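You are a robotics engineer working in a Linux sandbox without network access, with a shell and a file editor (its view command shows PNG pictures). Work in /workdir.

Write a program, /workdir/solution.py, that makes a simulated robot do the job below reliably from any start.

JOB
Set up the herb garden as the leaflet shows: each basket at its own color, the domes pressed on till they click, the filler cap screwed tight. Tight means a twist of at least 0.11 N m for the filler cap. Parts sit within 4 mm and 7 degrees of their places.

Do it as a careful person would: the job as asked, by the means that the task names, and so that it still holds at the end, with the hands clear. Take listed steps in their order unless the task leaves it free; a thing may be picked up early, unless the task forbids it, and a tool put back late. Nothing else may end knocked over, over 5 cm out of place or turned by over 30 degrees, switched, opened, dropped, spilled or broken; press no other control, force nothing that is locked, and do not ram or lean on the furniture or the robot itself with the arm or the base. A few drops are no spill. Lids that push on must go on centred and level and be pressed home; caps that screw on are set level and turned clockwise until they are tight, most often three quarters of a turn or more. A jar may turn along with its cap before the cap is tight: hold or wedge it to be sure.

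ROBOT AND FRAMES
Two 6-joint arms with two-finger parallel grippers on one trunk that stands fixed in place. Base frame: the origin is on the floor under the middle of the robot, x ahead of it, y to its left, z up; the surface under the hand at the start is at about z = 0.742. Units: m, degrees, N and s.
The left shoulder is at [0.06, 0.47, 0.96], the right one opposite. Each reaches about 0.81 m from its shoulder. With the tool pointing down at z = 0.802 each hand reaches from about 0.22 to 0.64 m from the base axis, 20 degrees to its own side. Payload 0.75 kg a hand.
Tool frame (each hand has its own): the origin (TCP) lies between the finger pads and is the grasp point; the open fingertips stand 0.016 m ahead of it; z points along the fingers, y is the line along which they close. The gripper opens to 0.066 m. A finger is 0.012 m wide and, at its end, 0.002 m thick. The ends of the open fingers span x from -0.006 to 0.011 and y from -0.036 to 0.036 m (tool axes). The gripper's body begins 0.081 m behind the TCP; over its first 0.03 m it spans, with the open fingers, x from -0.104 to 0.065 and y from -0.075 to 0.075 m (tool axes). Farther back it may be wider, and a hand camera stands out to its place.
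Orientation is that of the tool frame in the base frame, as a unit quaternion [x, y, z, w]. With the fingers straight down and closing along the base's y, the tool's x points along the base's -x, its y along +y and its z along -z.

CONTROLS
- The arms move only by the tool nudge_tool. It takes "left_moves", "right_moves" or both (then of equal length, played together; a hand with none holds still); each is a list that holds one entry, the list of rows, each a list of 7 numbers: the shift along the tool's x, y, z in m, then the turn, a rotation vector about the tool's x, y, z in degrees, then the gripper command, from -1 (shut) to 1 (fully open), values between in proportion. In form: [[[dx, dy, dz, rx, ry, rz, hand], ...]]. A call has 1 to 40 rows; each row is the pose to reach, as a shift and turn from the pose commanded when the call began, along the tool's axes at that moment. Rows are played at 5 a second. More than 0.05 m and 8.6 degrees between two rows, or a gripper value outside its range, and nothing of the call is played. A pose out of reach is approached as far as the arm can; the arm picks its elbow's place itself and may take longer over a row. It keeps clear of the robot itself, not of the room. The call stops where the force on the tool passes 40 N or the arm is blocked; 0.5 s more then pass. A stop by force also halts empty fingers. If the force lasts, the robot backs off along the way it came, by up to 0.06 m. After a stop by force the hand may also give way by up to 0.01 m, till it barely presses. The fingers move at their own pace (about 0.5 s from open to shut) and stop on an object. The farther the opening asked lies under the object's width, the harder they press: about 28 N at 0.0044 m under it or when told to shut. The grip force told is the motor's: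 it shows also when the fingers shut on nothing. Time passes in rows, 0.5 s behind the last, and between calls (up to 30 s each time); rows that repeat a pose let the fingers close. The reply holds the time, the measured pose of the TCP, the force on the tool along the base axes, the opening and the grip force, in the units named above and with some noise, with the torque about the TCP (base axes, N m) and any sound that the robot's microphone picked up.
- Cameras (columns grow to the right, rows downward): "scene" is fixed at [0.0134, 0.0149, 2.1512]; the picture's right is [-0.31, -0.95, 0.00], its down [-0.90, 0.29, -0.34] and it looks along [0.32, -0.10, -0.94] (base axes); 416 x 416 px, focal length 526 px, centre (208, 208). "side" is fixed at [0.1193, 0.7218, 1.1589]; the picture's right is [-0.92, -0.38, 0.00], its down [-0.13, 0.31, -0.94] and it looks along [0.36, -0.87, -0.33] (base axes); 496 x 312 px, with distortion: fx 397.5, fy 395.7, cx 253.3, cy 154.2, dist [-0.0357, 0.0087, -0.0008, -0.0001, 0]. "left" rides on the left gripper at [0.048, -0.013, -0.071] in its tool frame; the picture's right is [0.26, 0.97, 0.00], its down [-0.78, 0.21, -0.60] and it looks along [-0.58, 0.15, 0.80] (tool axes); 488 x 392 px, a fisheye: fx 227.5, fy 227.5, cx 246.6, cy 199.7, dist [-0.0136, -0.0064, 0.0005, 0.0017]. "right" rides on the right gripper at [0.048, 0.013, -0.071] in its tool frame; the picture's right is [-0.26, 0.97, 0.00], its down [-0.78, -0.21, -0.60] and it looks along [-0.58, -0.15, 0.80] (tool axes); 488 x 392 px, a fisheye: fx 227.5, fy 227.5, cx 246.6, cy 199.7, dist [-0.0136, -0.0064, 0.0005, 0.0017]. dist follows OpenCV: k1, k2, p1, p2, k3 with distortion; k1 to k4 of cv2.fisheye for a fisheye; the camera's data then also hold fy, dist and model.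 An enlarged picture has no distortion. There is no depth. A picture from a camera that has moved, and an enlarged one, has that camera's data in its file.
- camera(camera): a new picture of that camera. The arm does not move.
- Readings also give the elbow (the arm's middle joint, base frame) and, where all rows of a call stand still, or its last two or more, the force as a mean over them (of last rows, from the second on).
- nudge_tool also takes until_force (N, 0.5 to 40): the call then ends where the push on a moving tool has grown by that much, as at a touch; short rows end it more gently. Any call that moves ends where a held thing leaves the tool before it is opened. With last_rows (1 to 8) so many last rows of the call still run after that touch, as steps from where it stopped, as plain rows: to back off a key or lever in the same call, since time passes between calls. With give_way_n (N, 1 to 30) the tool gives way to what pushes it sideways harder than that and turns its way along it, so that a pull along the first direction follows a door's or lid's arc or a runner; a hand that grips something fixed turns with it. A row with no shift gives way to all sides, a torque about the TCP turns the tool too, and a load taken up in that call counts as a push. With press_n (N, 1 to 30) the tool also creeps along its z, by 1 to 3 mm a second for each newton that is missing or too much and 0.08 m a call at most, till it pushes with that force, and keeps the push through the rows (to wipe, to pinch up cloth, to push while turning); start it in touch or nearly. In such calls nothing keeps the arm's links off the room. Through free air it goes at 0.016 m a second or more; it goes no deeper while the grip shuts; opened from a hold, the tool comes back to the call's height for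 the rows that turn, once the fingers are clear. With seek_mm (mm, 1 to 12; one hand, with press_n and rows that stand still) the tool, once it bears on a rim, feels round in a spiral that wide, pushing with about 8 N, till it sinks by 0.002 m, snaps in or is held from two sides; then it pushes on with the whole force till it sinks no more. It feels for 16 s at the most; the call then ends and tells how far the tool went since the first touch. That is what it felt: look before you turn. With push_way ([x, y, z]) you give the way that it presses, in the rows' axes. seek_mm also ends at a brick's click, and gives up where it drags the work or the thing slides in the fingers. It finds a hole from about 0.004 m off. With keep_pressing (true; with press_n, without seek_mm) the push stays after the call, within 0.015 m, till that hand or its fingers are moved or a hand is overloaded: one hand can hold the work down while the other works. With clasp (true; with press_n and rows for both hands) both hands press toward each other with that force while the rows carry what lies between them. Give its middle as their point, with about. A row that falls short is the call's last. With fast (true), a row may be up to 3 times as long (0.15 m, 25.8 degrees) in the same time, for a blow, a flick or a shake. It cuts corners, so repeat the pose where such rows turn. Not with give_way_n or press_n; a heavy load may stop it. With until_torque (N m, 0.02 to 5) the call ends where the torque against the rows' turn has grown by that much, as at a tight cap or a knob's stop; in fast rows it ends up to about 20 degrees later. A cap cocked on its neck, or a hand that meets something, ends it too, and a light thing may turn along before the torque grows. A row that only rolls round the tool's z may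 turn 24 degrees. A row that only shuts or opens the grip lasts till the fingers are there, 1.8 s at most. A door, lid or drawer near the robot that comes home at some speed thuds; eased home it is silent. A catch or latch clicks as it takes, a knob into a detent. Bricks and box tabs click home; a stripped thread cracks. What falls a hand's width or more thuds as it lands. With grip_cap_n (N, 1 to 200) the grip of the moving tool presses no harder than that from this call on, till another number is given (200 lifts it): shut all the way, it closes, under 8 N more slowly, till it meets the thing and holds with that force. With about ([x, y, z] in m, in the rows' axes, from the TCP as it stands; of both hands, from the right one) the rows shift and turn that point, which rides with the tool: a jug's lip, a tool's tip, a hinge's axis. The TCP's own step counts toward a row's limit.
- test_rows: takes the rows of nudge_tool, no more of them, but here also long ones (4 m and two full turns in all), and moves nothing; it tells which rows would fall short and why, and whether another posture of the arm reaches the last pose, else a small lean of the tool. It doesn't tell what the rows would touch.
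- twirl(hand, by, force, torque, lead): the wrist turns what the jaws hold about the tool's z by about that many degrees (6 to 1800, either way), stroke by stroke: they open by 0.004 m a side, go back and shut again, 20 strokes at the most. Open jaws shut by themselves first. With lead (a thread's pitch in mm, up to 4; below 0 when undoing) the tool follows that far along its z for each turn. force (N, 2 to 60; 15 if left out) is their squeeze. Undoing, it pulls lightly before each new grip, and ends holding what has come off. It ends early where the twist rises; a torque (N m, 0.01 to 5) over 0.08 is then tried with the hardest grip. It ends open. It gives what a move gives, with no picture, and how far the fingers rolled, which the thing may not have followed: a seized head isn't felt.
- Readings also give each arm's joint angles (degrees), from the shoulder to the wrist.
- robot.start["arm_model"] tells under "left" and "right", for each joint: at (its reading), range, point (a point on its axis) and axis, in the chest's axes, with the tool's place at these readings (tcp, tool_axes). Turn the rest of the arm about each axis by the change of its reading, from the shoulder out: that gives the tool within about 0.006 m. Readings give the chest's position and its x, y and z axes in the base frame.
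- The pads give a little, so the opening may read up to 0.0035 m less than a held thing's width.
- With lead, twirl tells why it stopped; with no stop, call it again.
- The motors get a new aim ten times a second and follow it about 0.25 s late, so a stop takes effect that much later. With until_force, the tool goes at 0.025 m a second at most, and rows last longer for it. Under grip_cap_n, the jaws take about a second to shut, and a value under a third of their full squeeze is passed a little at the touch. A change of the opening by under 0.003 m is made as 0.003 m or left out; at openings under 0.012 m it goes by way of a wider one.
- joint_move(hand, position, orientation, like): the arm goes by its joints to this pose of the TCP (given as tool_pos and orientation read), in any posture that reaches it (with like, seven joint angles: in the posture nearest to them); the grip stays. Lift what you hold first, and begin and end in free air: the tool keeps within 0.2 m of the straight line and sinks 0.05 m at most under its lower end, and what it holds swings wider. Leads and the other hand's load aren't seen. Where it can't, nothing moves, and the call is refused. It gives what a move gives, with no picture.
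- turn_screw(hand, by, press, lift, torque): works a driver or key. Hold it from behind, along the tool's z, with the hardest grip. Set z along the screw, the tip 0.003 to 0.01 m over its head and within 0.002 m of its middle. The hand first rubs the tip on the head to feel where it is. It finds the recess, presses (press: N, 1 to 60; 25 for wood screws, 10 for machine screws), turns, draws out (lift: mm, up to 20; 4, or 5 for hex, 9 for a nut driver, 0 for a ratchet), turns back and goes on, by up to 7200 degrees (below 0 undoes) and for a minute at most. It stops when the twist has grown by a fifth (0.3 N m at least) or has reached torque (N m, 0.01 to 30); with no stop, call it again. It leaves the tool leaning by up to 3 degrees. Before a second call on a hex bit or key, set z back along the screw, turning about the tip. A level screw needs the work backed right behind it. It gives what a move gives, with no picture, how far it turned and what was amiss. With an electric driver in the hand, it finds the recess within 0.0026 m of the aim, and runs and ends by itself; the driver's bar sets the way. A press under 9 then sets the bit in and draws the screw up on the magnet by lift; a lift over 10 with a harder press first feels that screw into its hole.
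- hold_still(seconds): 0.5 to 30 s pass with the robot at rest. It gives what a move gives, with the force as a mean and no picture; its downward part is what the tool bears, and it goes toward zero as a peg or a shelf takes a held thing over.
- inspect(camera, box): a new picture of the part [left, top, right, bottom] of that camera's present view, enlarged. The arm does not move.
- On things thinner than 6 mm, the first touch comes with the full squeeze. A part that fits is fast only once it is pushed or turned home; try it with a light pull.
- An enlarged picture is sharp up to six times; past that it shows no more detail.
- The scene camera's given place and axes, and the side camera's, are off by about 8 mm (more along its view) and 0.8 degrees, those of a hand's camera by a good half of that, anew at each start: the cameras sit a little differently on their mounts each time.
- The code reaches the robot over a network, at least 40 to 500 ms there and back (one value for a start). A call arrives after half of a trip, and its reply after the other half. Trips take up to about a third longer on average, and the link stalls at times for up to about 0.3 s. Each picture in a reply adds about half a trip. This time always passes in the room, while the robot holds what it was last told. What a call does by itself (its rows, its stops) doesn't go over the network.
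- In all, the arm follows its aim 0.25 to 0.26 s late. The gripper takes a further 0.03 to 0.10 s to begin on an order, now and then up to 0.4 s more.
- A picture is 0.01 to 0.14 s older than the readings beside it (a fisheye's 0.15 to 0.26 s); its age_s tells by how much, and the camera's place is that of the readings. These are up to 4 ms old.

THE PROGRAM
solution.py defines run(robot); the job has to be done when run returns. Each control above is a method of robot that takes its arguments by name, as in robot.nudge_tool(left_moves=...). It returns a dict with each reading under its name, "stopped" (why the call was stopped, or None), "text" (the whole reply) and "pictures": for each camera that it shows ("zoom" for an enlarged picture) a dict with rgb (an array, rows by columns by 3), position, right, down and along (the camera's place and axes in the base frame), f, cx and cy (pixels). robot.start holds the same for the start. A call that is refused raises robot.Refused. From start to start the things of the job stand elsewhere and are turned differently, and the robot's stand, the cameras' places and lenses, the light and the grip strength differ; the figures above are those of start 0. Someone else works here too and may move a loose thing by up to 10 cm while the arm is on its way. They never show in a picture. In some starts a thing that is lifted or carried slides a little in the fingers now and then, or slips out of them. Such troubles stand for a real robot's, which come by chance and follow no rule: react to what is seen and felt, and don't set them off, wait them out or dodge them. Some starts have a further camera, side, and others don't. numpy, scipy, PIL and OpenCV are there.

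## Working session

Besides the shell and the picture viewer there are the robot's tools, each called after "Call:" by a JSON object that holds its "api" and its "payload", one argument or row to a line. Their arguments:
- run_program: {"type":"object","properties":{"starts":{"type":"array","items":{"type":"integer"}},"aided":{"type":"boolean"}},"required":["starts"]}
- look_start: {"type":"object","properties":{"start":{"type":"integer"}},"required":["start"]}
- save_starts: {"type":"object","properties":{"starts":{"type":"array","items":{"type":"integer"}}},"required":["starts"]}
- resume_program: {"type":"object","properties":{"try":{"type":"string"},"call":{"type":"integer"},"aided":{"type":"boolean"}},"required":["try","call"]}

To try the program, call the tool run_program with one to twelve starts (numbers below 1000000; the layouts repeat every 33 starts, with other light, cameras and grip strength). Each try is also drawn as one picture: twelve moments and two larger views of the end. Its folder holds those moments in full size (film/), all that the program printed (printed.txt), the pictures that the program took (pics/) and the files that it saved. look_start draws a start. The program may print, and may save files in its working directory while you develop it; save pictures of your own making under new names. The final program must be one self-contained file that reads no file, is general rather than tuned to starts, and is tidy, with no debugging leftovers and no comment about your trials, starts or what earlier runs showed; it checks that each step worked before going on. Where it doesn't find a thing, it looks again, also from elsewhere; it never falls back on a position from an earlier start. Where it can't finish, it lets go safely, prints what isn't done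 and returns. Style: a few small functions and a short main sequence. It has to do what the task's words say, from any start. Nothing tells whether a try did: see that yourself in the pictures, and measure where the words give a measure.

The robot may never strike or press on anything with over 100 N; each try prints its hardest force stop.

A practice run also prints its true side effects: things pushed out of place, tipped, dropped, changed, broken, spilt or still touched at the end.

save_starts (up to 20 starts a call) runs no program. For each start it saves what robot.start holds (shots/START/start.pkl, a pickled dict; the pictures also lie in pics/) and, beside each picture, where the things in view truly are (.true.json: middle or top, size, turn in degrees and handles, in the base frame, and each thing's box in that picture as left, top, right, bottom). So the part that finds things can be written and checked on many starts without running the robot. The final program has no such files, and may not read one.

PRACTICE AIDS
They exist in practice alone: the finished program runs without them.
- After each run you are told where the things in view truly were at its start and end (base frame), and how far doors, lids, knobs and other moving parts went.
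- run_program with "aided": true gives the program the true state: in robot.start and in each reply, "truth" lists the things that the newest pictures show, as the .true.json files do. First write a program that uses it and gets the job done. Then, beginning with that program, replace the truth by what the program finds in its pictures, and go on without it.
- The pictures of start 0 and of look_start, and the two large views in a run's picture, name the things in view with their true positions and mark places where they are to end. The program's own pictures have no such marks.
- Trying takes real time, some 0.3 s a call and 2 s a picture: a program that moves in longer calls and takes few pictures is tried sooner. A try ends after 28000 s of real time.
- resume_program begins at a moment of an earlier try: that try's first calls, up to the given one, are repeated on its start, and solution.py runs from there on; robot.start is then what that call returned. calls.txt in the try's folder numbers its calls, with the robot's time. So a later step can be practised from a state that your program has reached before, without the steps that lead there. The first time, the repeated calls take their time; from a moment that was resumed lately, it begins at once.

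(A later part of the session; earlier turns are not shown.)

Call:
{"api": "run_program", "payload": {
  "starts": [62,63,64,65,66,67,68,69]
}}

```text
start 62: the program ran to its end; ended at 1070 s after 656 calls; force stops 0; side effects: none; picture: runs/029_start62/film.png
truly, at the start (base frame, m): herb garden tank middle [0.475, 0.028, 0.777], turned -90.0 degrees; garden pump middle [0.389, -0.3, 0.767], turned 14.0 degrees; herb garden deck middle [0.317, 0.291, 0.759], turned -95.0 degrees; green pod basket middle [0.324, -0.172, 0.769], turned -173.0 degrees; peat sponge middle [0.482, 0.399, 0.772], turned 106.0 degrees; yellow pod basket middle [0.35, -0.02, 0.769], turned -91.0 degrees; peat sponge middle [0.509, 0.244, 0.772], turned -141.0 degrees; blue pod basket middle [0.264, -0.326, 0.769], turned -178.0 degrees; peat sponge middle [0.298, -0.082, 0.772], turned -38.0 degrees; purple pod basket middle [0.245, -0.136, 0.769], turned -92.0 degrees; peat sponge middle [0.602, -0.042, 0.772], turned -8.0 degrees; orange pod basket middle [0.317, 0.068, 0.769], turned -81.0 degrees; peat sponge middle [0.331, -0.301, 0.772], turned 133.0 degrees; lamp post middle [0.3, -0.381, 0.752], turned -97.0 degrees; grow lamp middle [0.519, -0.291, 0.76], turned -87.0 degrees; filler cap middle [0.32, -0.231, 0.752], turned -176.0 degrees
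truly, at the end (base frame, m): herb garden tank middle [0.474, 0.028, 0.777], turned -90.0 degrees; garden pump middle [0.487, 0.098, 0.773], turned 90.0 degrees; herb garden deck middle [0.463, 0.027, 0.819], turned -90.0 degrees; green pod basket middle [0.451, 0.14, 0.804], turned -126.0 degrees; peat sponge middle [0.45, 0.14, 0.81], turned 76.0 degrees; yellow pod basket middle [0.451, 0.084, 0.804], turned -80.0 degrees; peat sponge middle [0.45, 0.083, 0.81], turned -116.0 degrees; blue pod basket middle [0.45, 0.028, 0.804], turned 4.0 degrees; peat sponge middle [0.452, -0.03, 0.81], turned -56.0 degrees; purple pod basket middle [0.451, -0.03, 0.804], turned 70.0 degrees; peat sponge middle [0.451, 0.028, 0.81], turned -61.0 degrees; orange pod basket middle [0.452, -0.088, 0.804], turned -130.0 degrees; peat sponge middle [0.453, -0.088, 0.81], turned -170.0 degrees; lamp post middle [0.528, 0.028, 0.854], turned -90.0 degrees; grow lamp middle [0.48, 0.028, 0.921], turned -90.0 degrees; filler cap middle [0.496, -0.073, 0.824], turned 109.0 degrees

start 63: the program ran to its end; ended at 239 s after 181 calls; force stops 0; side effects: none; picture: runs/029_start63/film.png
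truly, at the start (base frame, m): herb garden tank middle [0.602, -0.125, 0.774], turned -71.0 degrees; garden pump middle [0.515, -0.333, 0.764], turned 13.0 degrees; herb garden deck middle [0.351, 0.152, 0.757], turned -82.0 degrees; green pod basket middle [0.39, -0.345, 0.766], turned -90.0 degrees; peat sponge middle [0.479, -0.224, 0.769], turned -52.0 degrees; yellow pod basket middle [0.381, -0.097, 0.766], turned 99.0 degrees; peat sponge middle [0.44, -0.11, 0.769], turned -102.0 degrees; blue pod basket middle [0.441, -0.427, 0.766], turned 110.0 degrees; peat sponge middle [0.357, -0.296, 0.769], turned -176.0 degrees; purple pod basket middle [0.414, -0.241, 0.766], turned -59.0 degrees; peat sponge middle [0.404, -0.559, 0.769], turned -170.0 degrees; orange pod basket middle [0.391, -0.167, 0.766], turned -84.0 degrees; peat sponge middle [0.458, -0.337, 0.769], turned 57.0 degrees; lamp post middle [0.492, -0.504, 0.749], turned -81.0 degrees; grow lamp middle [0.661, -0.42, 0.757], turned -94.0 degrees; filler cap middle [0.545, -0.419, 0.75], turned -81.0 degrees
truly, at the end (base frame, m): herb garden tank middle [0.602, -0.125, 0.774], turned -71.0 degrees; garden pump middle [0.59, -0.056, 0.77], turned -71.0 degrees; herb garden deck middle [0.351, 0.152, 0.757], turned -82.0 degrees; green pod basket middle [0.39, -0.345, 0.766], turned -90.0 degrees; peat sponge middle [0.479, -0.224, 0.769], turned -52.0 degrees; yellow pod basket middle [0.381, -0.097, 0.766], turned 99.0 degrees; peat sponge middle [0.44, -0.11, 0.769], turned -102.0 degrees; blue pod basket middle [0.441, -0.427, 0.766], turned 110.0 degrees; peat sponge middle [0.357, -0.296, 0.769], turned -176.0 degrees; purple pod basket middle [0.414, -0.241, 0.766], turned -59.0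 degrees; peat sponge middle [0.404, -0.559, 0.769], turned -170.0 degrees; orange pod basket middle [0.391, -0.167, 0.766], turned -84.0 degrees; peat sponge middle [0.458, -0.337, 0.769], turned 57.0 degrees; lamp post middle [0.492, -0.504, 0.749], turned -81.0 degrees; grow lamp middle [0.661, -0.42, 0.757], turned -94.0 degrees; filler cap middle [0.545, -0.419, 0.75], turned -81.0 degrees
deck: no grip reaches both the part and its place
deck: no grip reaches both the part and its place
deck: no grip reaches both the part and its place
deck: no grip reaches both the part and its place
deck: no grip reaches both the part and its place
deck: no grip reaches both the part and its place
deck: no grip reaches both the part and its place
deck: no grip reaches both the part and its place
deck: no grip reaches both the part and its place
Stopped, as the deck could not be fitted. Not done: deck, lamp, post, blue basket, green basket, orange basket, purple basket, yellow basket, filler cap, sponge, sponge, sponge, sponge, sponge, dome, dome, dome, dome, dome

start 64: the program ran to its end; ended at 1031 s after 636 calls; force stops 0; side effects: none; picture: runs/029_start64/film.png
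truly, at the start (base frame, m): herb garden tank middle [0.443, -0.136, 0.767], turned -93.0 degrees; garden pump middle [0.425, -0.338, 0.757], turned -123.0 degrees; herb garden deck middle [0.3, 0.129, 0.75], turned -93.0 degrees; green pod basket middle [0.239, -0.293, 0.759], turned 178.0 degrees; peat sponge middle [0.313, -0.228, 0.762], turned 69.0 degrees; yellow pod basket middle [0.243, -0.137, 0.759], turned -88.0 degrees; peat sponge middle [0.587, -0.24, 0.762], turned 58.0 degrees; blue pod basket middle [0.216, -0.367, 0.759], turned -82.0 degrees; peat sponge middle [0.603, -0.138, 0.762], turned -74.0 degrees; purple pod basket middle [0.237, -0.21, 0.759], turned -91.0 degrees; peat sponge middle [0.298, -0.566, 0.762], turned 152.0 degrees; orange pod basket middle [0.311, -0.146, 0.759], turned -39.0 degrees; peat sponge middle [0.359, -0.33, 0.762], turned -7.0 degrees; lamp post middle [0.264, -0.486, 0.742], turned -87.0 degrees; grow lamp middle [0.524, -0.467, 0.75], turned -93.0 degrees; filler cap middle [0.352, -0.379, 0.743], turned 162.0 degrees
truly, at the end (base frame, m): herb garden tank middle [0.443, -0.136, 0.767], turned -93.0 degrees; garden pump middle [0.459, -0.067, 0.763], turned 86.0 degrees; herb garden deck middle [0.432, -0.136, 0.81], turned -93.0 degrees; green pod basket middle [0.427, -0.021, 0.794], turned 69.0 degrees; peat sponge middle [0.423, -0.078, 0.8], turned 75.0 degrees; yellow pod basket middle [0.423, -0.079, 0.794], turned -47.0 degrees; peat sponge middle [0.42, -0.136, 0.8], turned 70.0 degrees; blue pod basket middle [0.422, -0.136, 0.794], turned -57.0 degrees; peat sponge middle [0.428, -0.021, 0.8], turned -62.0 degrees; purple pod basket middle [0.417, -0.191, 0.794], turned -142.0 degrees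; peat sponge middle [0.414, -0.249, 0.8], turned -164.0 degrees; orange pod basket middle [0.415, -0.249, 0.794], turned -93.0 degrees; peat sponge middle [0.417, -0.191, 0.8], turned -73.0 degrees; lamp post middle [0.497, -0.139, 0.845], turned -93.0 degrees; grow lamp middle [0.449, -0.137, 0.912], turned -93.0 degrees; filler cap middle [0.459, -0.237, 0.814], turned 143.0 degrees

start 65: the program ran to its end; ended at 986 s after 566 calls; force stops 0; side effects: none; picture: runs/029_start65/film.png
truly, at the start (base frame, m): herb garden tank middle [0.524, 0.026, 0.765], turned -81.0 degrees; garden pump middle [0.555, -0.171, 0.755], turned 82.0 degrees; herb garden deck middle [0.305, 0.292, 0.747], turned -78.0 degrees; green pod basket middle [0.364, -0.168, 0.757], turned -88.0 degrees; peat sponge middle [0.586, 0.381, 0.76], turned -12.0 degrees; yellow pod basket middle [0.309, 0.057, 0.757], turned 90.0 degrees; peat sponge middle [0.416, -0.061, 0.76], turned -34.0 degrees; blue pod basket middle [0.47, -0.213, 0.757], turned -175.0 degrees; peat sponge middle [0.666, 0.207, 0.76], turned 101.0 degrees; purple pod basket middle [0.413, 0.028, 0.757], turned -88.0 degrees; peat sponge middle [0.347, -0.098, 0.76], turned 152.0 degrees; orange pod basket middle [0.328, -0.03, 0.757], turned -103.0 degrees; peat sponge middle [0.386, -0.277, 0.76], turned 123.0 degrees; lamp post middle [0.537, -0.376, 0.74], turned -85.0 degrees; grow lamp middle [0.726, -0.245, 0.747], turned -102.0 degrees; filler cap middle [0.482, -0.325, 0.74], turned -4.0 degrees
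truly, at the end (base frame, m): herb garden tank middle [0.522, 0.025, 0.765], turned -81.0 degrees; garden pump middle [0.522, 0.096, 0.761], turned 98.0 degrees; herb garden deck middle [0.51, 0.022, 0.807], turned -82.0 degrees; green pod basket middle [0.481, 0.133, 0.792], turned -19.0 degrees; peat sponge middle [0.481, 0.134, 0.798], turned -48.0 degrees; yellow pod basket middle [0.49, 0.076, 0.792], turned 113.0 degrees; peat sponge middle [0.497, 0.021, 0.798], turned -12.0 degrees; blue pod basket middle [0.498, 0.021, 0.792], turned 149.0 degrees; peat sponge middle [0.489, 0.077, 0.798], turned 123.0 degrees; purple pod basket middle [0.507, -0.036, 0.792], turned -95.0 degrees; peat sponge middle [0.517, -0.324, 0.76], turned 1.0 degrees; orange pod basket middle [0.515, -0.092, 0.792], turned -110.0 degrees; peat sponge middle [0.386, -0.277, 0.76], turned 123.0 degrees; lamp post middle [0.537, -0.376, 0.74], turned -85.0 degrees; grow lamp middle [0.726, -0.245, 0.747], turned -102.0 degrees; filler cap middle [0.557, -0.072, 0.811], turned 168.0 degrees
pump: it is not where it was
sponge: it is not where it was
sponge: no grip reaches both the part and its place
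sponge: no grip reaches both the part and its place
sponge: it is not between the fingers
sponge: it is not between the fingers
sponge: it does not show in the hand
sponge: it is not where it was
sponge: it is not where it was
sponge: it is not where it was
Stopped, as the sponge could not be fitted. Not done: lamp, post, sponge, sponge, dome, dome, dome, dome, dome

start 66: the program ran to its end; ended at 1264 s after 784 calls; force stops 0; side effects: none; picture: runs/029_start66/film.png
truly, at the start (base frame, m): herb garden tank middle [0.5, -0.164, 0.77], turned -95.0 degrees; garden pump middle [0.311, -0.258, 0.76], turned -159.0 degrees; herb garden deck middle [0.38, 0.162, 0.753], turned -94.0 degrees; green pod basket middle [0.219, -0.346, 0.762], turned -82.0 degrees; peat sponge middle [0.336, -0.202, 0.765], turned -164.0 degrees; yellow pod basket middle [0.257, -0.078, 0.762], turned -111.0 degrees; peat sponge middle [0.32, -0.147, 0.765], turned -79.0 degrees; blue pod basket middle [0.312, -0.342, 0.762], turned 9.0 degrees; peat sponge middle [0.389, -0.341, 0.765], turned 112.0 degrees; purple pod basket middle [0.237, -0.226, 0.762], turned -102.0 degrees; peat sponge middle [0.281, -0.576, 0.765], turned 72.0 degrees; orange pod basket middle [0.264, -0.156, 0.762], turned -14.0 degrees; peat sponge middle [0.612, -0.411, 0.765], turned 19.0 degrees; lamp post middle [0.306, -0.472, 0.745], turned -102.0 degrees; grow lamp middle [0.494, -0.518, 0.753], turned 79.0 degrees; filler cap middle [0.371, -0.416, 0.746], turned 23.0 degrees
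truly, at the end (base frame, m): herb garden tank middle [0.5, -0.164, 0.77], turned -95.0 degrees; garden pump middle [0.517, -0.096, 0.766], turned 85.0 degrees; herb garden deck middle [0.488, -0.162, 0.813], turned -94.0 degrees; green pod basket middle [0.484, -0.049, 0.797], turned 179.0 degrees; peat sponge middle [0.48, -0.104, 0.803], turned -72.0 degrees; yellow pod basket middle [0.479, -0.104, 0.797], turned -63.0 degrees; peat sponge middle [0.485, -0.049, 0.803], turned -107.0 degrees; blue pod basket middle [0.476, -0.162, 0.797], turned 21.0 degrees; peat sponge middle [0.476, -0.162, 0.803], turned 121.0 degrees; purple pod basket middle [0.472, -0.218, 0.797], turned -137.0 degrees; peat sponge middle [0.467, -0.274, 0.803], turned 143.0 degrees; orange pod basket middle [0.468, -0.275, 0.797], turned -49.0 degrees; peat sponge middle [0.472, -0.217, 0.803], turned 44.0 degrees; lamp post middle [0.553, -0.169, 0.848], turned 85.0 degrees; grow lamp middle [0.506, -0.165, 0.915], turned -95.0 degrees; filler cap middle [0.513, -0.265, 0.817], turned 49.0 degrees
green basket: it is not where it was
post: stopped in row 5 (right hand): the held thing left the tool; the commanded pose is now the measured one

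start 67: the program ran to its end; ended at 1215 s after 710 calls; force stops 0; side effects: none; picture: runs/029_start67/film.png
truly, at the start (base frame, m): herb garden tank middle [0.465, -0.088, 0.767], turned -90.0 degrees; garden pump middle [0.591, -0.305, 0.757], turned 111.0 degrees; herb garden deck middle [0.29, 0.15, 0.75], turned -92.0 degrees; green pod basket middle [0.358, -0.319, 0.759], turned -141.0 degrees; peat sponge middle [0.317, -0.109, 0.762], turned -175.0 degrees; yellow pod basket middle [0.356, -0.043, 0.759], turned -2.0 degrees; peat sponge middle [0.521, 0.122, 0.762], turned -154.0 degrees; blue pod basket middle [0.347, -0.394, 0.759], turned -126.0 degrees; peat sponge middle [0.595, -0.121, 0.762], turned 35.0 degrees; purple pod basket middle [0.286, -0.215, 0.759], turned 132.0 degrees; peat sponge middle [0.368, -0.529, 0.762], turned 101.0 degrees; orange pod basket middle [0.253, -0.137, 0.759], turned -81.0 degrees; peat sponge middle [0.501, -0.293, 0.762], turned -126.0 degrees; lamp post middle [0.333, -0.461, 0.742], turned -95.0 degrees; grow lamp middle [0.558, -0.46, 0.75], turned 19.0 degrees; filler cap middle [0.427, -0.325, 0.743], turned -62.0 degrees
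truly, at the end (base frame, m): herb garden tank middle [0.465, -0.088, 0.767], turned -90.0 degrees; garden pump middle [0.478, -0.017, 0.763], turned 89.0 degrees; herb garden deck middle [0.454, -0.088, 0.81], turned -90.0 degrees; green pod basket middle [0.443, 0.025, 0.794], turned 172.0 degrees; peat sponge middle [0.442, -0.031, 0.8], turned 165.0 degrees; yellow pod basket middle [0.442, -0.031, 0.794], turned 32.0 degrees; peat sponge middle [0.444, 0.025, 0.8], turned -171.0 degrees; blue pod basket middle [0.442, -0.087, 0.794], turned -99.0 degrees; peat sponge middle [0.441, -0.088, 0.8], turned 49.0 degrees; purple pod basket middle [0.44, -0.145, 0.794], turned 50.0 degrees; peat sponge middle [0.441, -0.203, 0.8], turned 153.0 degrees; orange pod basket middle [0.441, -0.203, 0.794], turned -114.0 degrees; peat sponge middle [0.44, -0.145, 0.8], turned -101.0 degrees; lamp post middle [0.518, -0.089, 0.844], turned 90.0 degrees; grow lamp middle [0.471, -0.088, 0.911], turned -90.0 degrees; filler cap middle [0.486, -0.189, 0.814], turned -32.0 degrees

start 68: the program ran to its end; ended at 1277 s after 758 calls; force stops 0; side effects: none; picture: runs/029_start68/film.png
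truly, at the start (base frame, m): herb garden tank middle [0.521, -0.077, 0.778], turned -81.0 degrees; garden pump middle [0.638, -0.157, 0.768], turned -170.0 degrees; herb garden deck middle [0.295, 0.165, 0.76], turned -79.0 degrees; green pod basket middle [0.363, -0.311, 0.77], turned -107.0 degrees; peat sponge middle [0.669, -0.241, 0.773], turned 62.0 degrees; yellow pod basket middle [0.334, -0.041, 0.77], turned 143.0 degrees; peat sponge middle [0.444, -0.206, 0.773], turned 28.0 degrees; blue pod basket middle [0.352, -0.394, 0.77], turned -169.0 degrees; peat sponge middle [0.626, -0.059, 0.773], turned -36.0 degrees; purple pod basket middle [0.383, -0.225, 0.77], turned -112.0 degrees; peat sponge middle [0.61, -0.248, 0.773], turned 4.0 degrees; orange pod basket middle [0.383, -0.157, 0.77], turned -86.0 degrees; peat sponge middle [0.324, -0.26, 0.773], turned 16.0 degrees; lamp post middle [0.454, -0.476, 0.753], turned -61.0 degrees; grow lamp middle [0.724, -0.365, 0.76], turned 5.0 degrees; filler cap middle [0.485, -0.381, 0.753], turned 113.0 degrees
truly, at the end (base frame, m): herb garden tank middle [0.52, -0.078, 0.778], turned -81.0 degrees; garden pump middle [0.521, -0.008, 0.774], turned -81.0 degrees; herb garden deck middle [0.509, -0.08, 0.82], turned -81.0 degrees; green pod basket middle [0.479, 0.032, 0.805], turned 9.0 degrees; peat sponge middle [0.497, -0.083, 0.811], turned 38.0 degrees; yellow pod basket middle [0.489, -0.027, 0.805], turned 153.0 degrees; peat sponge middle [0.489, -0.028, 0.811], turned 84.0 degrees; blue pod basket middle [0.498, -0.083, 0.805], turned -72.0 degrees; peat sponge middle [0.48, 0.032, 0.811], turned 43.0 degrees; purple pod basket middle [0.507, -0.138, 0.805], turned 150.0 degrees; peat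 sponge middle [0.506, -0.137, 0.811], turned 11.0 degrees; orange pod basket middle [0.517, -0.194, 0.805], turned -81.0 degrees; peat sponge middle [0.517, -0.194, 0.811], turned -18.0 degrees; lamp post middle [0.573, -0.069, 0.855], turned -81.0 degrees; grow lamp middle [0.526, -0.077, 0.922], turned -81.0 degrees; filler cap middle [0.558, -0.173, 0.824], turned -178.0 degrees
orange basket: it is not where it was
sponge: it is not between the fingers

start 69: the program ran to its end; ended at 510 s after 337 calls; force stops 9, the hardest at 52 N; side effects: key case was pushed out of place; hg pump is still touched; hg sponge3 is still touched; hg tank is still touched; picture: runs/029_start69/film.png
truly, at the start (base frame, m): herb garden tank middle [0.464, 0.065, 0.783], turned 94.0 degrees; garden pump middle [0.438, -0.15, 0.773], turned -60.0 degrees; herb garden deck middle [0.274, 0.277, 0.765], turned -79.0 degrees; green pod basket middle [0.4, -0.224, 0.775], turned -53.0 degrees; peat sponge middle [0.352, 0.047, 0.778], turned -79.0 degrees; yellow pod basket middle [0.271, 0.072, 0.775], turned 74.0 degrees; peat sponge middle [0.607, 0.038, 0.778], turned 114.0 degrees; blue pod basket middle [0.417, -0.297, 0.775], turned 174.0 degrees; peat sponge middle [0.338, -0.02, 0.778], turned 6.0 degrees; purple pod basket middle [0.366, -0.068, 0.775], turned -86.0 degrees; peat sponge middle [0.318, -0.185, 0.778], turned 7.0 degrees; orange pod basket middle [0.302, -0.116, 0.775], turned -82.0 degrees; peat sponge middle [0.459, -0.348, 0.778], turned -80.0 degrees; lamp post middle [0.345, -0.358, 0.758], turned -84.0 degrees; grow lamp middle [0.654, -0.247, 0.766], turned -56.0 degrees; filler cap middle [0.481, -0.27, 0.758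], turned -167.0 degrees
truly, at the end (base frame, m): herb garden tank middle [0.381, 0.335, 0.783], turned 23.0 degrees; garden pump middle [0.463, 0.345, 0.81], turned 173.0 degrees; herb garden deck middle [0.231, 0.518, 0.765], turned -92.0 degrees; green pod basket middle [0.4, -0.224, 0.775], turned -53.0 degrees; peat sponge middle [0.315, 0.405, 0.761], turned -147.0 degrees; yellow pod basket middle [0.272, 0.391, 0.774], turned 81.0 degrees; peat sponge middle [0.641, 0.049, 0.778], turned 111.0 degrees; blue pod basket middle [0.417, -0.297, 0.775], turned 174.0 degrees; peat sponge middle [0.154, 0.391, 0.759], turned -3.0 degrees; purple pod basket middle [0.192, 0.359, 0.773], turned 93.0 degrees; peat sponge middle [0.318, -0.185, 0.778], turned 7.0 degrees; orange pod basket middle [0.302, -0.116, 0.775], turned -82.0 degrees; peat sponge middle [0.459, -0.348, 0.778], turned -80.0 degrees; lamp post middle [0.345, -0.358, 0.758], turned -84.0 degrees; grow lamp middle [0.654, -0.247, 0.766], turned -56.0 degrees; filler cap middle [0.481, -0.27, 0.758], turned -167.0 degrees
pump: it does not show in the hand
pump: it has shifted too far in the fingers
pump: stopped in row 26 (left hand): the force on the tool passed its limit at 45 N (the readings are from after the stop); the commanded pose is now the measured one
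pump: stopped in row 10 (left hand): the force on the tool passed its limit at 44 N (the readings are from after the stop); the commanded pose is now the measured one
pump: stopped in row 9 (left hand): the force on the tool passed its limit at 40 N (the readings are from after the stop); the commanded pose is now the measured one
pump: stopped in row 9 (left hand): the force on the tool passed its limit at 50 N (the readings are from after the stop); the commanded pose is now the measured one
pump: stopped in row 9 (left hand): the force on the tool passed its limit at 41 N (the readings are from after the stop); the commanded pose is now the measured one
pump: stopped in row 7 (left hand): the force on the tool passed its limit at 52 N (the readings are from after the stop); the commanded pose is now the measured one
Stopped, as the pump could not be fitted. Not done: deck, lamp, post, blue basket, green basket, orange basket, purple basket, yellow basket, filler cap, pump, sponge, sponge, sponge, sponge, sponge, dome, dome, dome, dome, dome
withdrawing: stopped in row 14 (left hand): the force on the tool passed its limit at 46 N (the readings are from after the stop); the commanded pose is now the measured one
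withdrawing: stopped in row 13 (left hand): the force on the tool passed its limit at 42 N (the readings are from after the stop); the commanded pose is now the measured one
withdrawing: stopped in row 8 (left hand): the force on the tool passed its limit at 40 N (the readings are from after the stop); the commanded pose is now the measured one
```

```bash
cd /workdir && cat sum.sh seg.sh; ./sum.sh 29 2>&1 | cut -c1-220 | head -70; grep -v "   fit" runs/029_start69/dev.txt | sed -n 1,140p | cut -c1-200 | grep -v travel | head -90
```

```text
#!/bin/sh
# sum.sh run : troubles and pictures per part
for d in runs/$(printf %03d $1)_*; do echo "== ${d##*start}"; grep -E "PLACED|TROUBLE|FOUND|TEXT|END" $d/dev.txt | grep -vE "heard: snap" | awk '/PLACED/{p=substr($3,2); printf "%s:%d ", substr($5,1,3), p-q; q=p; next} {$2=""; printf "{%s} ", substr($0,1,75)} END{print ""}'; done
#!/bin/sh
# seg.sh run start from to [grep pattern]
awk -v a=$3 -v b=$4 '$1>=a && $1<=b' runs/$(printf %03d ${1#0})_*start$2/dev.txt | grep -E "${5:-.}" | sed 's/  */ /g; s/ () {}//; s/\[ /[/g; s/ \]/]/g' | cut -d' ' -f2,4- | cut -c1-125
== 62
pum:32 dec:12 fil:15 dec:0 gre:15 yel:8 blu:8 pur:9 ora:8 spo:8 spo:8 spo:8 spo:8 spo:8 dom:10 dom:10 dom:11 dom:11 dom:11 pos:25 lam:20 {656  p245 END cpu 116} 
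== 63
pum:37 {79  p37 TROUBLE no grip reaches both the part and its place} {97  p49 FOUND deck table [0.35 0.15 0.75] [-0. 0. 1.]} {97  p49 TROUBLE no grip reaches both the part and its place} {109  p61 FOUND deck table [0.35 
== 64
pum:25 dec:19 fil:15 dec:0 gre:10 yel:8 blu:8 pur:8 ora:8 spo:8 spo:8 spo:8 spo:8 spo:8 dom:10 dom:11 dom:10 dom:15 dom:15 pos:20 lam:16 {636  p238 END cpu 119} 
== 65
{54  p25 TROUBLE it is not where it was} {68  p36 FOUND pump table [0.4 0.1 0.75] [-0. 0. 1.]} pum:45 dec:16 fil:20 dec:0 gre:15 yel:9 blu:11 pur:8 ora:8 spo:10 spo:8 spo:8 {409  p159 TROUBLE it is not where it was} {423
== 66
pum:26 dec:17 fil:13 dec:0 {174  p59 TROUBLE it is not where it was} {188  p70 FOUND green basket table [ 0.24 -0.29 0.76] [-0. 0. 1.]} gre:22 yel:8 blu:8 pur:8 ora:8 spo:8 spo:8 spo:8 spo:8 spo:8 dom:29 dom:15 dom:17 do
== 67
pum:28 dec:17 fil:13 dec:0 gre:10 yel:8 blu:8 pur:8 ora:8 spo:8 spo:8 spo:8 spo:8 spo:8 dom:10 dom:15 dom:12 dom:15 dom:16 pos:41 lam:22 {710  p271 END cpu 131} 
== 68
pum:40 dec:12 fil:13 dec:0 gre:10 yel:8 blu:8 pur:8 {272  p100 TROUBLE it is not where it was} {285  p110 FOUND orange basket table [ 0.44 -0.16 0.77] [0. 0. 1.]} ora:19 {315  p123 TROUBLE it is not between the fingers} 
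== 69
{61  p29 TROUBLE it does not show in the hand} {81  p42 FOUND pump table [ 0.47 -0.1 0.77] [-0. -0. 1.]} {307  p160 TROUBLE it has shifted too far in the fingers} {310  p160 TEXT stops so far: 1, the hardest at 45 N} {31
  37   86 p19 ARM left [-0.38  0.1  -0.06  1.37  1.67 -2.02] [0.14 0.17 0.2  0.08 0.14 0.17] [ 0.33  0.99 -0.6   0.1   0.02 -0.  ]
  37   86 p19 ARM right [-0.12 -0.07 -0.19  0.91 -3.84 -3.51] [0.14 0.17 0.23 0.08 0.17 0.18] [ 0.37 -1.35  0.46 -0.07  0.11  0.  ]
  37   86 p19 table [  0.     0.   746.07   0.09  -0.14   0.  ] missing []
  37   86 p19 STEP pump
  37   86 p19 PLAN pump [ 0.44 -0.15] right tilt 20 width 0.04 stop None
  40   99 p20    line right miss [-0.34 -0.44 -2.32] [-0.28  0.2  -0.26] F [-3.7, -2.0, 1.1] w 50.0 ()
  41  100 p20    line right miss [ 0.96  1.13 -0.3 ] [-0.05  0.12 -0.12] F [-0.1, 1.2, 3.0] w 50.0 0
  43  102 p21    grip (0, 28) w 39.2 25.7
  48  112 p23    line right miss [-20.03  17.23  -1.6 ] [-0.18  0.57  2.45] F [-5.6, 0.5, 2.2] w 39.2 (None,)
  49  112 p24  LOWER 16 beside 29.6 above 14.5 [23.8 43.  13.3 -0.2 -4.1 -0.7] ()
  50  114 p24    line right miss [-0.96  2.33  1.38] [-0.05 -0.1   0.41] F [-11.3, -11.9, 1.5] w 39.2 (None,)
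  51  114 p25  LOWER 16 beside 3.3 above 19.2 [ 5.4 -1.1 17.6 -3.3 -4.6  0.6] ()
  52  117 p25    line right miss [-1.23  1.24 -1.95] [-0.08  0.13  0.36] F [7.6, 13.2, -4.2] w 39.2 (None,)
  53  117 p26  LOWER 16 beside 2.7 above 15.2 [ 4.3 -0.6 13.8 -4.4 -4.2  0.4] ()
  54  119 p26    line right miss [-1.14 -0.12 -0.83] [-0.31 -0.12  0.33] F [-2.2, 1.0, 2.5] w 39.2 (0,)
  55  121 p26    line right miss [ 6.26 -4.14  0.55] [ 0.12 -0.36 -0.64] F [9.2, 12.2, -5.3] w 39.2 (0,)
  56  123 p26    line right miss [ 6.14 -2.39  3.49] [ 0.4  -0.49 -0.29] F [-9.1, -11.0, 1.4] w 39.2 (0,)
  57  125 p26    line right miss [-2.96  2.95  1.87] [-0.15  0.11  0.41] F [-13.7, -12.3, 1.5] w 39.2 (0,)
  58  125 p27  LOWER 2 beside 4.8 above 4.4 [ 3.8  2.9  4.4 -0.4  0.1  0.4] (0,)
  59  127 p27    line right miss [-3.77  4.89  2.29] [ 0.12 -0.02  0.62] F [-10.4, -9.5, 2.3] w 39.2 (0,)
  61  127 p29 TROUBLE it does not show in the hand
  66  138 p30    line right miss [ 7.9  -3.04  5.01] [ 0.32 -0.72 -0.88] F [-4.6, -3.5, 2.6] w 39.2 0
  67  139 p30    grip (0.0492,) w 49.0 0.0
  81  147 p42 FOUND pump table [ 0.47 -0.1   0.77] [-0. -0.  1.]
  81  147 p42 PLAN pump [ 0.47 -0.1 ] right tilt 10 width 0.04 stop [ 0.44 -0.05]
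  84  170 p43    line right miss [0.59 0.31 0.73] [-0.18 -0.27  0.09] F [0.9, 0.3, 2.2] w 50.0 ()
  85  172 p43    line right miss [-0.82  0.52  0.68] [0.05 0.03 0.06] F [1.3, 0.9, 2.7] w 50.0 0
  87  174 p44    grip (0, 28) w 39.2 25.7
  92  182 p46    line right miss [-0.42  0.51  1.21] [ 0.2   0.14 -0.4 ] F [1.0, 1.6, 1.7] w 39.2 0
  93  183 p46    grip (0.0492,) w 49.0 0.0
  95  185 p47 PLAN pump [ 0.44 -0.05] left tilt -30 width 0.03 stop None
  99  203 p48    line left miss [1.11 0.59 0.18] [0.02 0.2  0.23] F [0.8, -1.6, 3.1] w 40.0 ()
 100  205 p48    line left miss [ 0.18  1.65 -1.9 ] [0.02 0.17 0.16] F [-1.2, 1.8, 2.7] w 40.0 0
 102  207 p49    line left miss [-0.34  1.   -1.7 ] [ 0.07  0.21 -0.12] F [-2.0, 1.5, -3.1] w 40.0 0
 104  208 p50    line left miss [-0.01  1.02 -1.8 ] [0.09 0.22 0.32] F [-1.7, 1.6, -2.1] w 40.0 0
 106  211 p51    grip (0, 28) w 29.2 25.1
 111  218 p53    line left miss [6.82 4.9  5.48] [-0.34 -0.47  0.64] F [12.5, -8.0, -1.5] w 29.2 (None,)
 112  218 p54  LOWER 16 beside 9.1 above 22.8 [ -0.3 -11.2  21.3  -5.3   4.2   0.8] ()
 113  221 p54    line left miss [7.87 5.17 4.69] [-0.4  -0.47  0.93] F [2.6, 1.1, 5.5] w 29.2 (None,)
 114  221 p55  LOWER 16 beside 9.9 above 22.2 [ -0.7 -12.1  20.6  -5.4   4.4   1. ] ()
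 115  223 p55    line left miss [8.15 5.36 4.63] [-0.46 -0.41  0.86] F [3.9, 0.3, 6.7] w 29.2 (None,)
 116  223 p56  LOWER 16 beside 10.2 above 22.1 [ -0.6 -12.3  20.5  -5.5   4.3   1. ] ()
 117  225 p56    line left miss [10.23  5.3  10.09] [-0.58 -1.    1.26] F [2.5, 4.1, 11.6] w 29.2 (0,)
 118  227 p56    line left miss [13.9   4.9  12.93] [-1.25 -1.23  1.56] F [17.2, -8.3, 2.0] w 29.2 (0,)
 119  229 p56    line left miss [12.02  5.38 11.55] [-0.74 -0.85  1.39] F [-4.7, 8.8, 10.4] w 29.2 (0,)
 120  231 p56    line left miss [8.54 5.32 8.23] [-0.4  -0.96  0.78] F [-7.2, 9.5, 8.3] w 29.2 (0,)
 121  231 p57  LOWER 2 beside 11.3 above 10.3 [  1.6 -12.2  10.1  -0.9   0.5   1. ] (0,)
 125  241 p58    line left miss [ 6.48  7.74 -0.59] [ 0.28 -0.22  0.87] F [1.2, 3.0, -3.3] w 29.2 (None,)
 127  241 p60  LOWER 16 beside 10.8 above 16.6 [  7.4 -12.5  15.2  -5.4  -4.    1.3] ()
 128  244 p60    line left miss [ 6.67  7.01 -0.37] [ 0.38 -0.33  0.4 ] F [-7.6, 11.4, 3.4] w 29.2 (None,)
 130  244 p62  LOWER 16 beside 10.2 above 16.8 [  6.8 -11.7  15.4  -5.5  -4.2   0.7] ()
 131  247 p62    line left miss [6.22 6.8  0.03] [ 0.19 -0.32  0.6 ] F [20.0, -8.8, -0.4] w 29.2 (None,)
 133  247 p64  LOWER 16 beside 10.0 above 17.4 [  6.9 -11.3  16.   -5.4  -4.3   0.7] ()
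 134  250 p64    line left miss [7.85 5.54 6.04] [-0.39 -0.78  0.46] F [-5.2, 10.6, 10.6] w 29.2 (0,)
 135  252 p64    line left miss [13.34 10.81  5.65] [-0.16 -0.78  0.85] F [-7.1, 13.6, 6.7] w 29.2 (0,)
 136  254 p64    line left miss [13.89  7.71  6.96] [-0.95 -1.16  1.11] F [13.2, -1.5, 11.1] w 29.2 (0,)
 137  256 p64    line left miss [10.74  2.32  9.31] [-1.25 -0.84  2.  ] F [7.8, -2.9, 5.4] w 29.2 (0,)
 139  256 p66  LOWER 2 beside 12.6 above 11.9 [ -1.9 -11.8  11.4  -0.9   1.1   2. ] (0,)
 141  261 p66    line left miss [1.29 0.81 1.16] [-0.52  0.1   0.31] F [15.0, -9.2, -3.3] w 29.2 (None,)
 143  261 p68  LOWER 16 beside 1.9 above 18.2 [-1.6 -2.  16.8  5.2  4.2  0.9] ()
 144  264 p68    line left miss [3.01 2.96 1.35] [-0.27  0.21  0.81] F [9.5, -3.8, 0.1] w 29.2 (None,)
 146  264 p70  LOWER 16 beside 4.7 above 18.3 [-1.1 -2.  17.   5.   4.   1. ] ()
 147  267 p70    line left miss [3.88 2.61 0.92] [-0.31  0.22  1.07] F [14.3, -4.4, 6.4] w 29.2 (None,)
 149  267 p72  LOWER 16 beside 5.1 above 18.2 [-1.3 -2.2 16.8  5.2  4.1  1.2] ()
 150  270 p72    line left miss [5.25 2.37 6.17] [-0.76 -0.5   0.63] F [-0.6, 7.4, 10.6] w 29.2 (0,)
 151  271 p72    line left miss [ 2.29 -1.1   4.52] [-0.79  0.16  0.75] F [0.8, 1.9, 7.1] w 29.2 (0,)
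 152  273 p72    line left miss [5.53 0.12 5.72] [-0.53 -0.7   0.38] F [-4.8, 8.9, 7.4] w 29.2 (0,)
 153  275 p72    line left miss [9.84 6.04 7.58] [-0.96 -0.43  1.08] F [3.2, 4.2, 9.8] w 29.2 (0,)
 155  275 p74  LOWER 2 beside 12.2 above 10.2 [  1.8 -11.7   9.9  -0.2   0.9   1.3] (0,)
 157  279 p74    line left miss [7.23 5.72 0.53] [-0.14 -0.58  0.68] F [10.5, -1.8, -1.2] w 29.2 (None,)
 159  279 p76  LOWER 12 beside 10.0 above 12.4 [  2.7 -10.3  12.3  -0.6   0.4   1.1] ()
 160  282 p76    line left miss [6.88 5.3  1.16] [-0.07 -0.76  0.14] F [4.8, 3.9, 3.0] w 29.2 (None,)
 162  282 p78  LOWER 12 beside 9.2 above 13.3 [ 2.6 -9.4 13.3 -0.9  0.2  0.5] ()
 163  285 p78    line left miss [7.5  5.7  0.89] [-0.17 -0.57  0.79] F [13.0, -1.9, 4.2] w 29.2 (None,)
 165  285 p80  LOWER 12 beside 9.9 above 13.1 [ 2.9 -9.5 13.1 -0.5  0.1  1. ] ()
 166  288 p80    line left miss [ 8.86  4.69 10.3 ] [-0.45 -0.85  0.7 ] F [-2.3, 10.0, 13.4] w 29.2 (0,)
 168  288 p82  LOWER 2 beside 10.8 above 12.7 [  1.3 -10.5  12.4  -0.8   0.9   0.9] (0,)
 170  293 p82    line left miss [6.62 4.92 4.12] [-0.09 -0.57  0.4 ] F [12.5, -2.2, 0.2] w 29.2 (None,)
 172  293 p84  LOWER 16 beside 9.0 above 21.5 [ -0.3 -12.6  20.   -5.7   4.3   0.8] ()
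 173  296 p84    line left miss [7.85 5.2  3.94] [-0.45 -0.46  0.73] F [10.7, 1.4, 6.7] w 29.2 (None,)
 175  296 p86  LOWER 16 beside 10.0 above 21.4 [ -0.2 -12.6  20.   -5.3   4.2   1. ] ()
 176  299 p86    line left miss [8.54 5.19 4.13] [-0.31 -0.41  0.76] F [14.5, -2.5, 7.0] w 29.2 (None,)
 178  299 p88  LOWER 16 beside 10.5 above 21.5 [ -0.3 -12.6  20.   -5.4   4.3   0.9] ()
 179  302 p88    line left miss [ 9.03  5.02 10.75] [-0.49 -0.76  0.95] F [7.6, 4.7, 13.3] w 29.2 (0,)
 180  304 p88    line left miss [ 8.07  1.07 14.17] [-0.94 -1.42  0.53] F [18.4, -3.9, 4.8] w 29.2 (0,)
 181  306 p88    line left miss [ 5.91  0.71 12.66] [-0.73 -0.89  0.32] F [-1.9, 10.9, 12.2] w 29.2 (0,)
 182  308 p88    line left miss [3.26 1.08 8.46] [-0.31 -0.23  0.28] F [-4.2, 11.4, 10.2] w 29.2 (0,)
 184  308 p90  LOWER 2 beside 3.9 above 10.2 [ -4.2 -12.2  10.2  -0.4   0.1   3. ] (0,)
 186  313 p90    line left miss [-2.41 -4.21  1.19] [ 0.11 -0.26 -0.34] F [17.2, -7.7, -1.1] w 29.2 (None,)
 188  313 p92  LOWER 16 beside 4.7 above 18.7 [ -2.3 -11.2  17.3  -5.3  -4.2   2.5] ()
```

View /workdir/runs/029_start69/film.png

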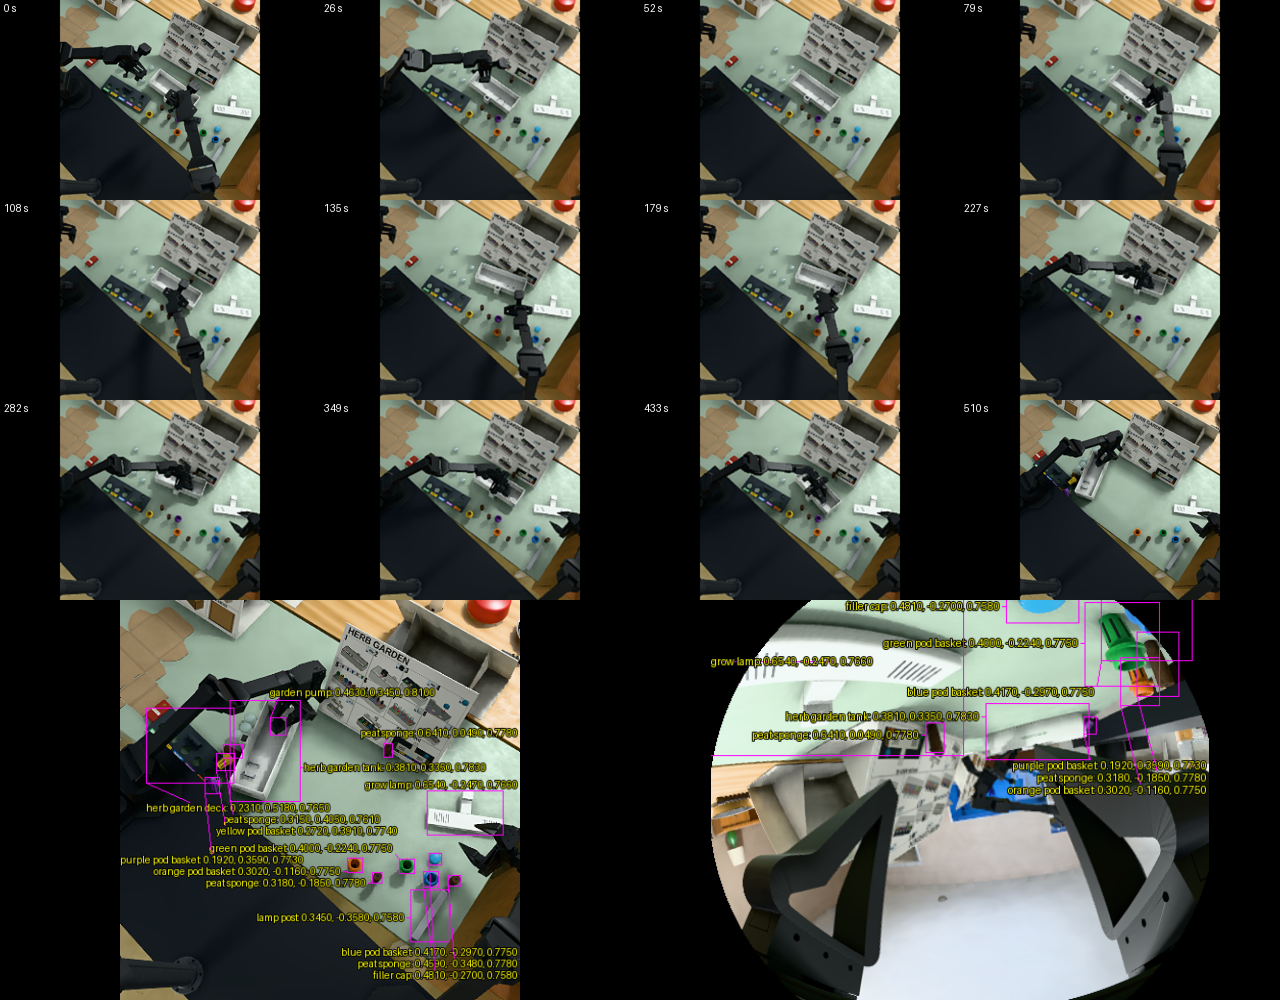

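Call:
{"api": "save_starts", "payload": {
  "starts": [70,71,72,73,74,75,76,77,78,79,1003,1036,5000,5001,5002,77777,123456,500000,654321,999999]
}}

```text
shots/70: start.pkl, pics/000_scene.true.json, pics/000_right.true.json, pics/000_left.true.json, pics/000_side.true.json
shots/71: start.pkl, pics/000_scene.true.json, pics/000_right.true.json, pics/000_left.true.json, pics/000_side.true.json
shots/72: start.pkl, pics/000_scene.true.json, pics/000_right.true.json, pics/000_left.true.json, pics/000_side.true.json
shots/73: start.pkl, pics/000_scene.true.json, pics/000_right.true.json, pics/000_left.true.json, pics/000_side.true.json
shots/74: start.pkl, pics/000_scene.true.json, pics/000_right.true.json, pics/000_left.true.json, pics/000_side.true.json
shots/75: start.pkl, pics/000_scene.true.json, pics/000_right.true.json, pics/000_left.true.json, pics/000_side.true.json
shots/76: start.pkl, pics/000_scene.true.json, pics/000_right.true.json, pics/000_left.true.json, pics/000_side.true.json
shots/77: start.pkl, pics/000_scene.true.json, pics/000_right.true.json, pics/000_left.true.json, pics/000_side.true.json
shots/78: start.pkl, pics/000_scene.true.json, pics/000_right.true.json, pics/000_left.true.json, pics/000_side.true.json
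shots/79: start.pkl, pics/000_scene.true.json, pics/000_right.true.json, pics/000_left.true.json, pics/000_side.true.json
shots/1003: start.pkl, pics/000_scene.true.json, pics/000_right.true.json, pics/000_left.true.json, pics/000_side.true.json
shots/1036: start.pkl, pics/000_scene.true.json, pics/000_right.true.json, pics/000_left.true.json, pics/000_side.true.json
shots/5000: start.pkl, pics/000_scene.true.json, pics/000_right.true.json, pics/000_left.true.json, pics/000_side.true.json
shots/5001: start.pkl, pics/000_scene.true.json, pics/000_right.true.json, pics/000_left.true.json, pics/000_side.true.json
shots/5002: start.pkl, pics/000_scene.true.json, pics/000_right.true.json, pics/000_left.true.json, pics/000_side.true.json
shots/77777: start.pkl, pics/000_scene.true.json, pics/000_right.true.json, pics/000_left.true.json, pics/000_side.true.json
shots/123456: start.pkl, pics/000_scene.true.json, pics/000_right.true.json, pics/000_left.true.json, pics/000_side.true.json
shots/500000: start.pkl, pics/000_scene.true.json, pics/000_right.true.json, pics/000_left.true.json, pics/000_side.true.json
shots/654321: start.pkl, pics/000_scene.true.json, pics/000_right.true.json, pics/000_left.true.json, pics/000_side.true.json
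shots/999999: start.pkl, pics/000_scene.true.json, pics/000_right.true.json, pics/000_left.true.json, pics/000_side.true.json
```

```bash
cd /workdir && cat lay.py; ls shots | wc -l
```

```text
import json, glob, pickle, numpy as np
def things(i):
    out=[]
    for f in glob.glob(f'shots/{i}/pics/*.true.json'):
        for t in json.load(open(f))['things']:
            if not any(o['name']==t['name'] and o['centre']==t['centre'] for o in out): out.append(t)
    return out
if __name__=='__main__':
  for i in range(33):
    T=things(i)
    g=lambda n:[t for t in T if n in t['name']]
    s=pickle.load(open(f'shots/{i}/start.pkl','rb'))
    f=lambda t:'(%.2f %5.2f %4d)'%(t['centre'][0],t['centre'][1],t['yaw'])
    print('%2d'%i,len(T),'side' in s['pictures'],g('tank')[0]['foot_top_z'][0],'tank',f(g('tank')[0]),'deck',f(g('deck')[0]),'pump',f(g('pump')[0]),'post',f(g('post')[0]),g('post')[0]['foot_top_z'][1]-g('post')[0]['foot_top_z'][0]>0.019,'lamp',f(g('grow')[0]),'cap',f(g('cap')[0]))
  print(set(t['name']+str(t['size'])+str(t['tilt']) for i in range(33) for t in things(i)))
53
```

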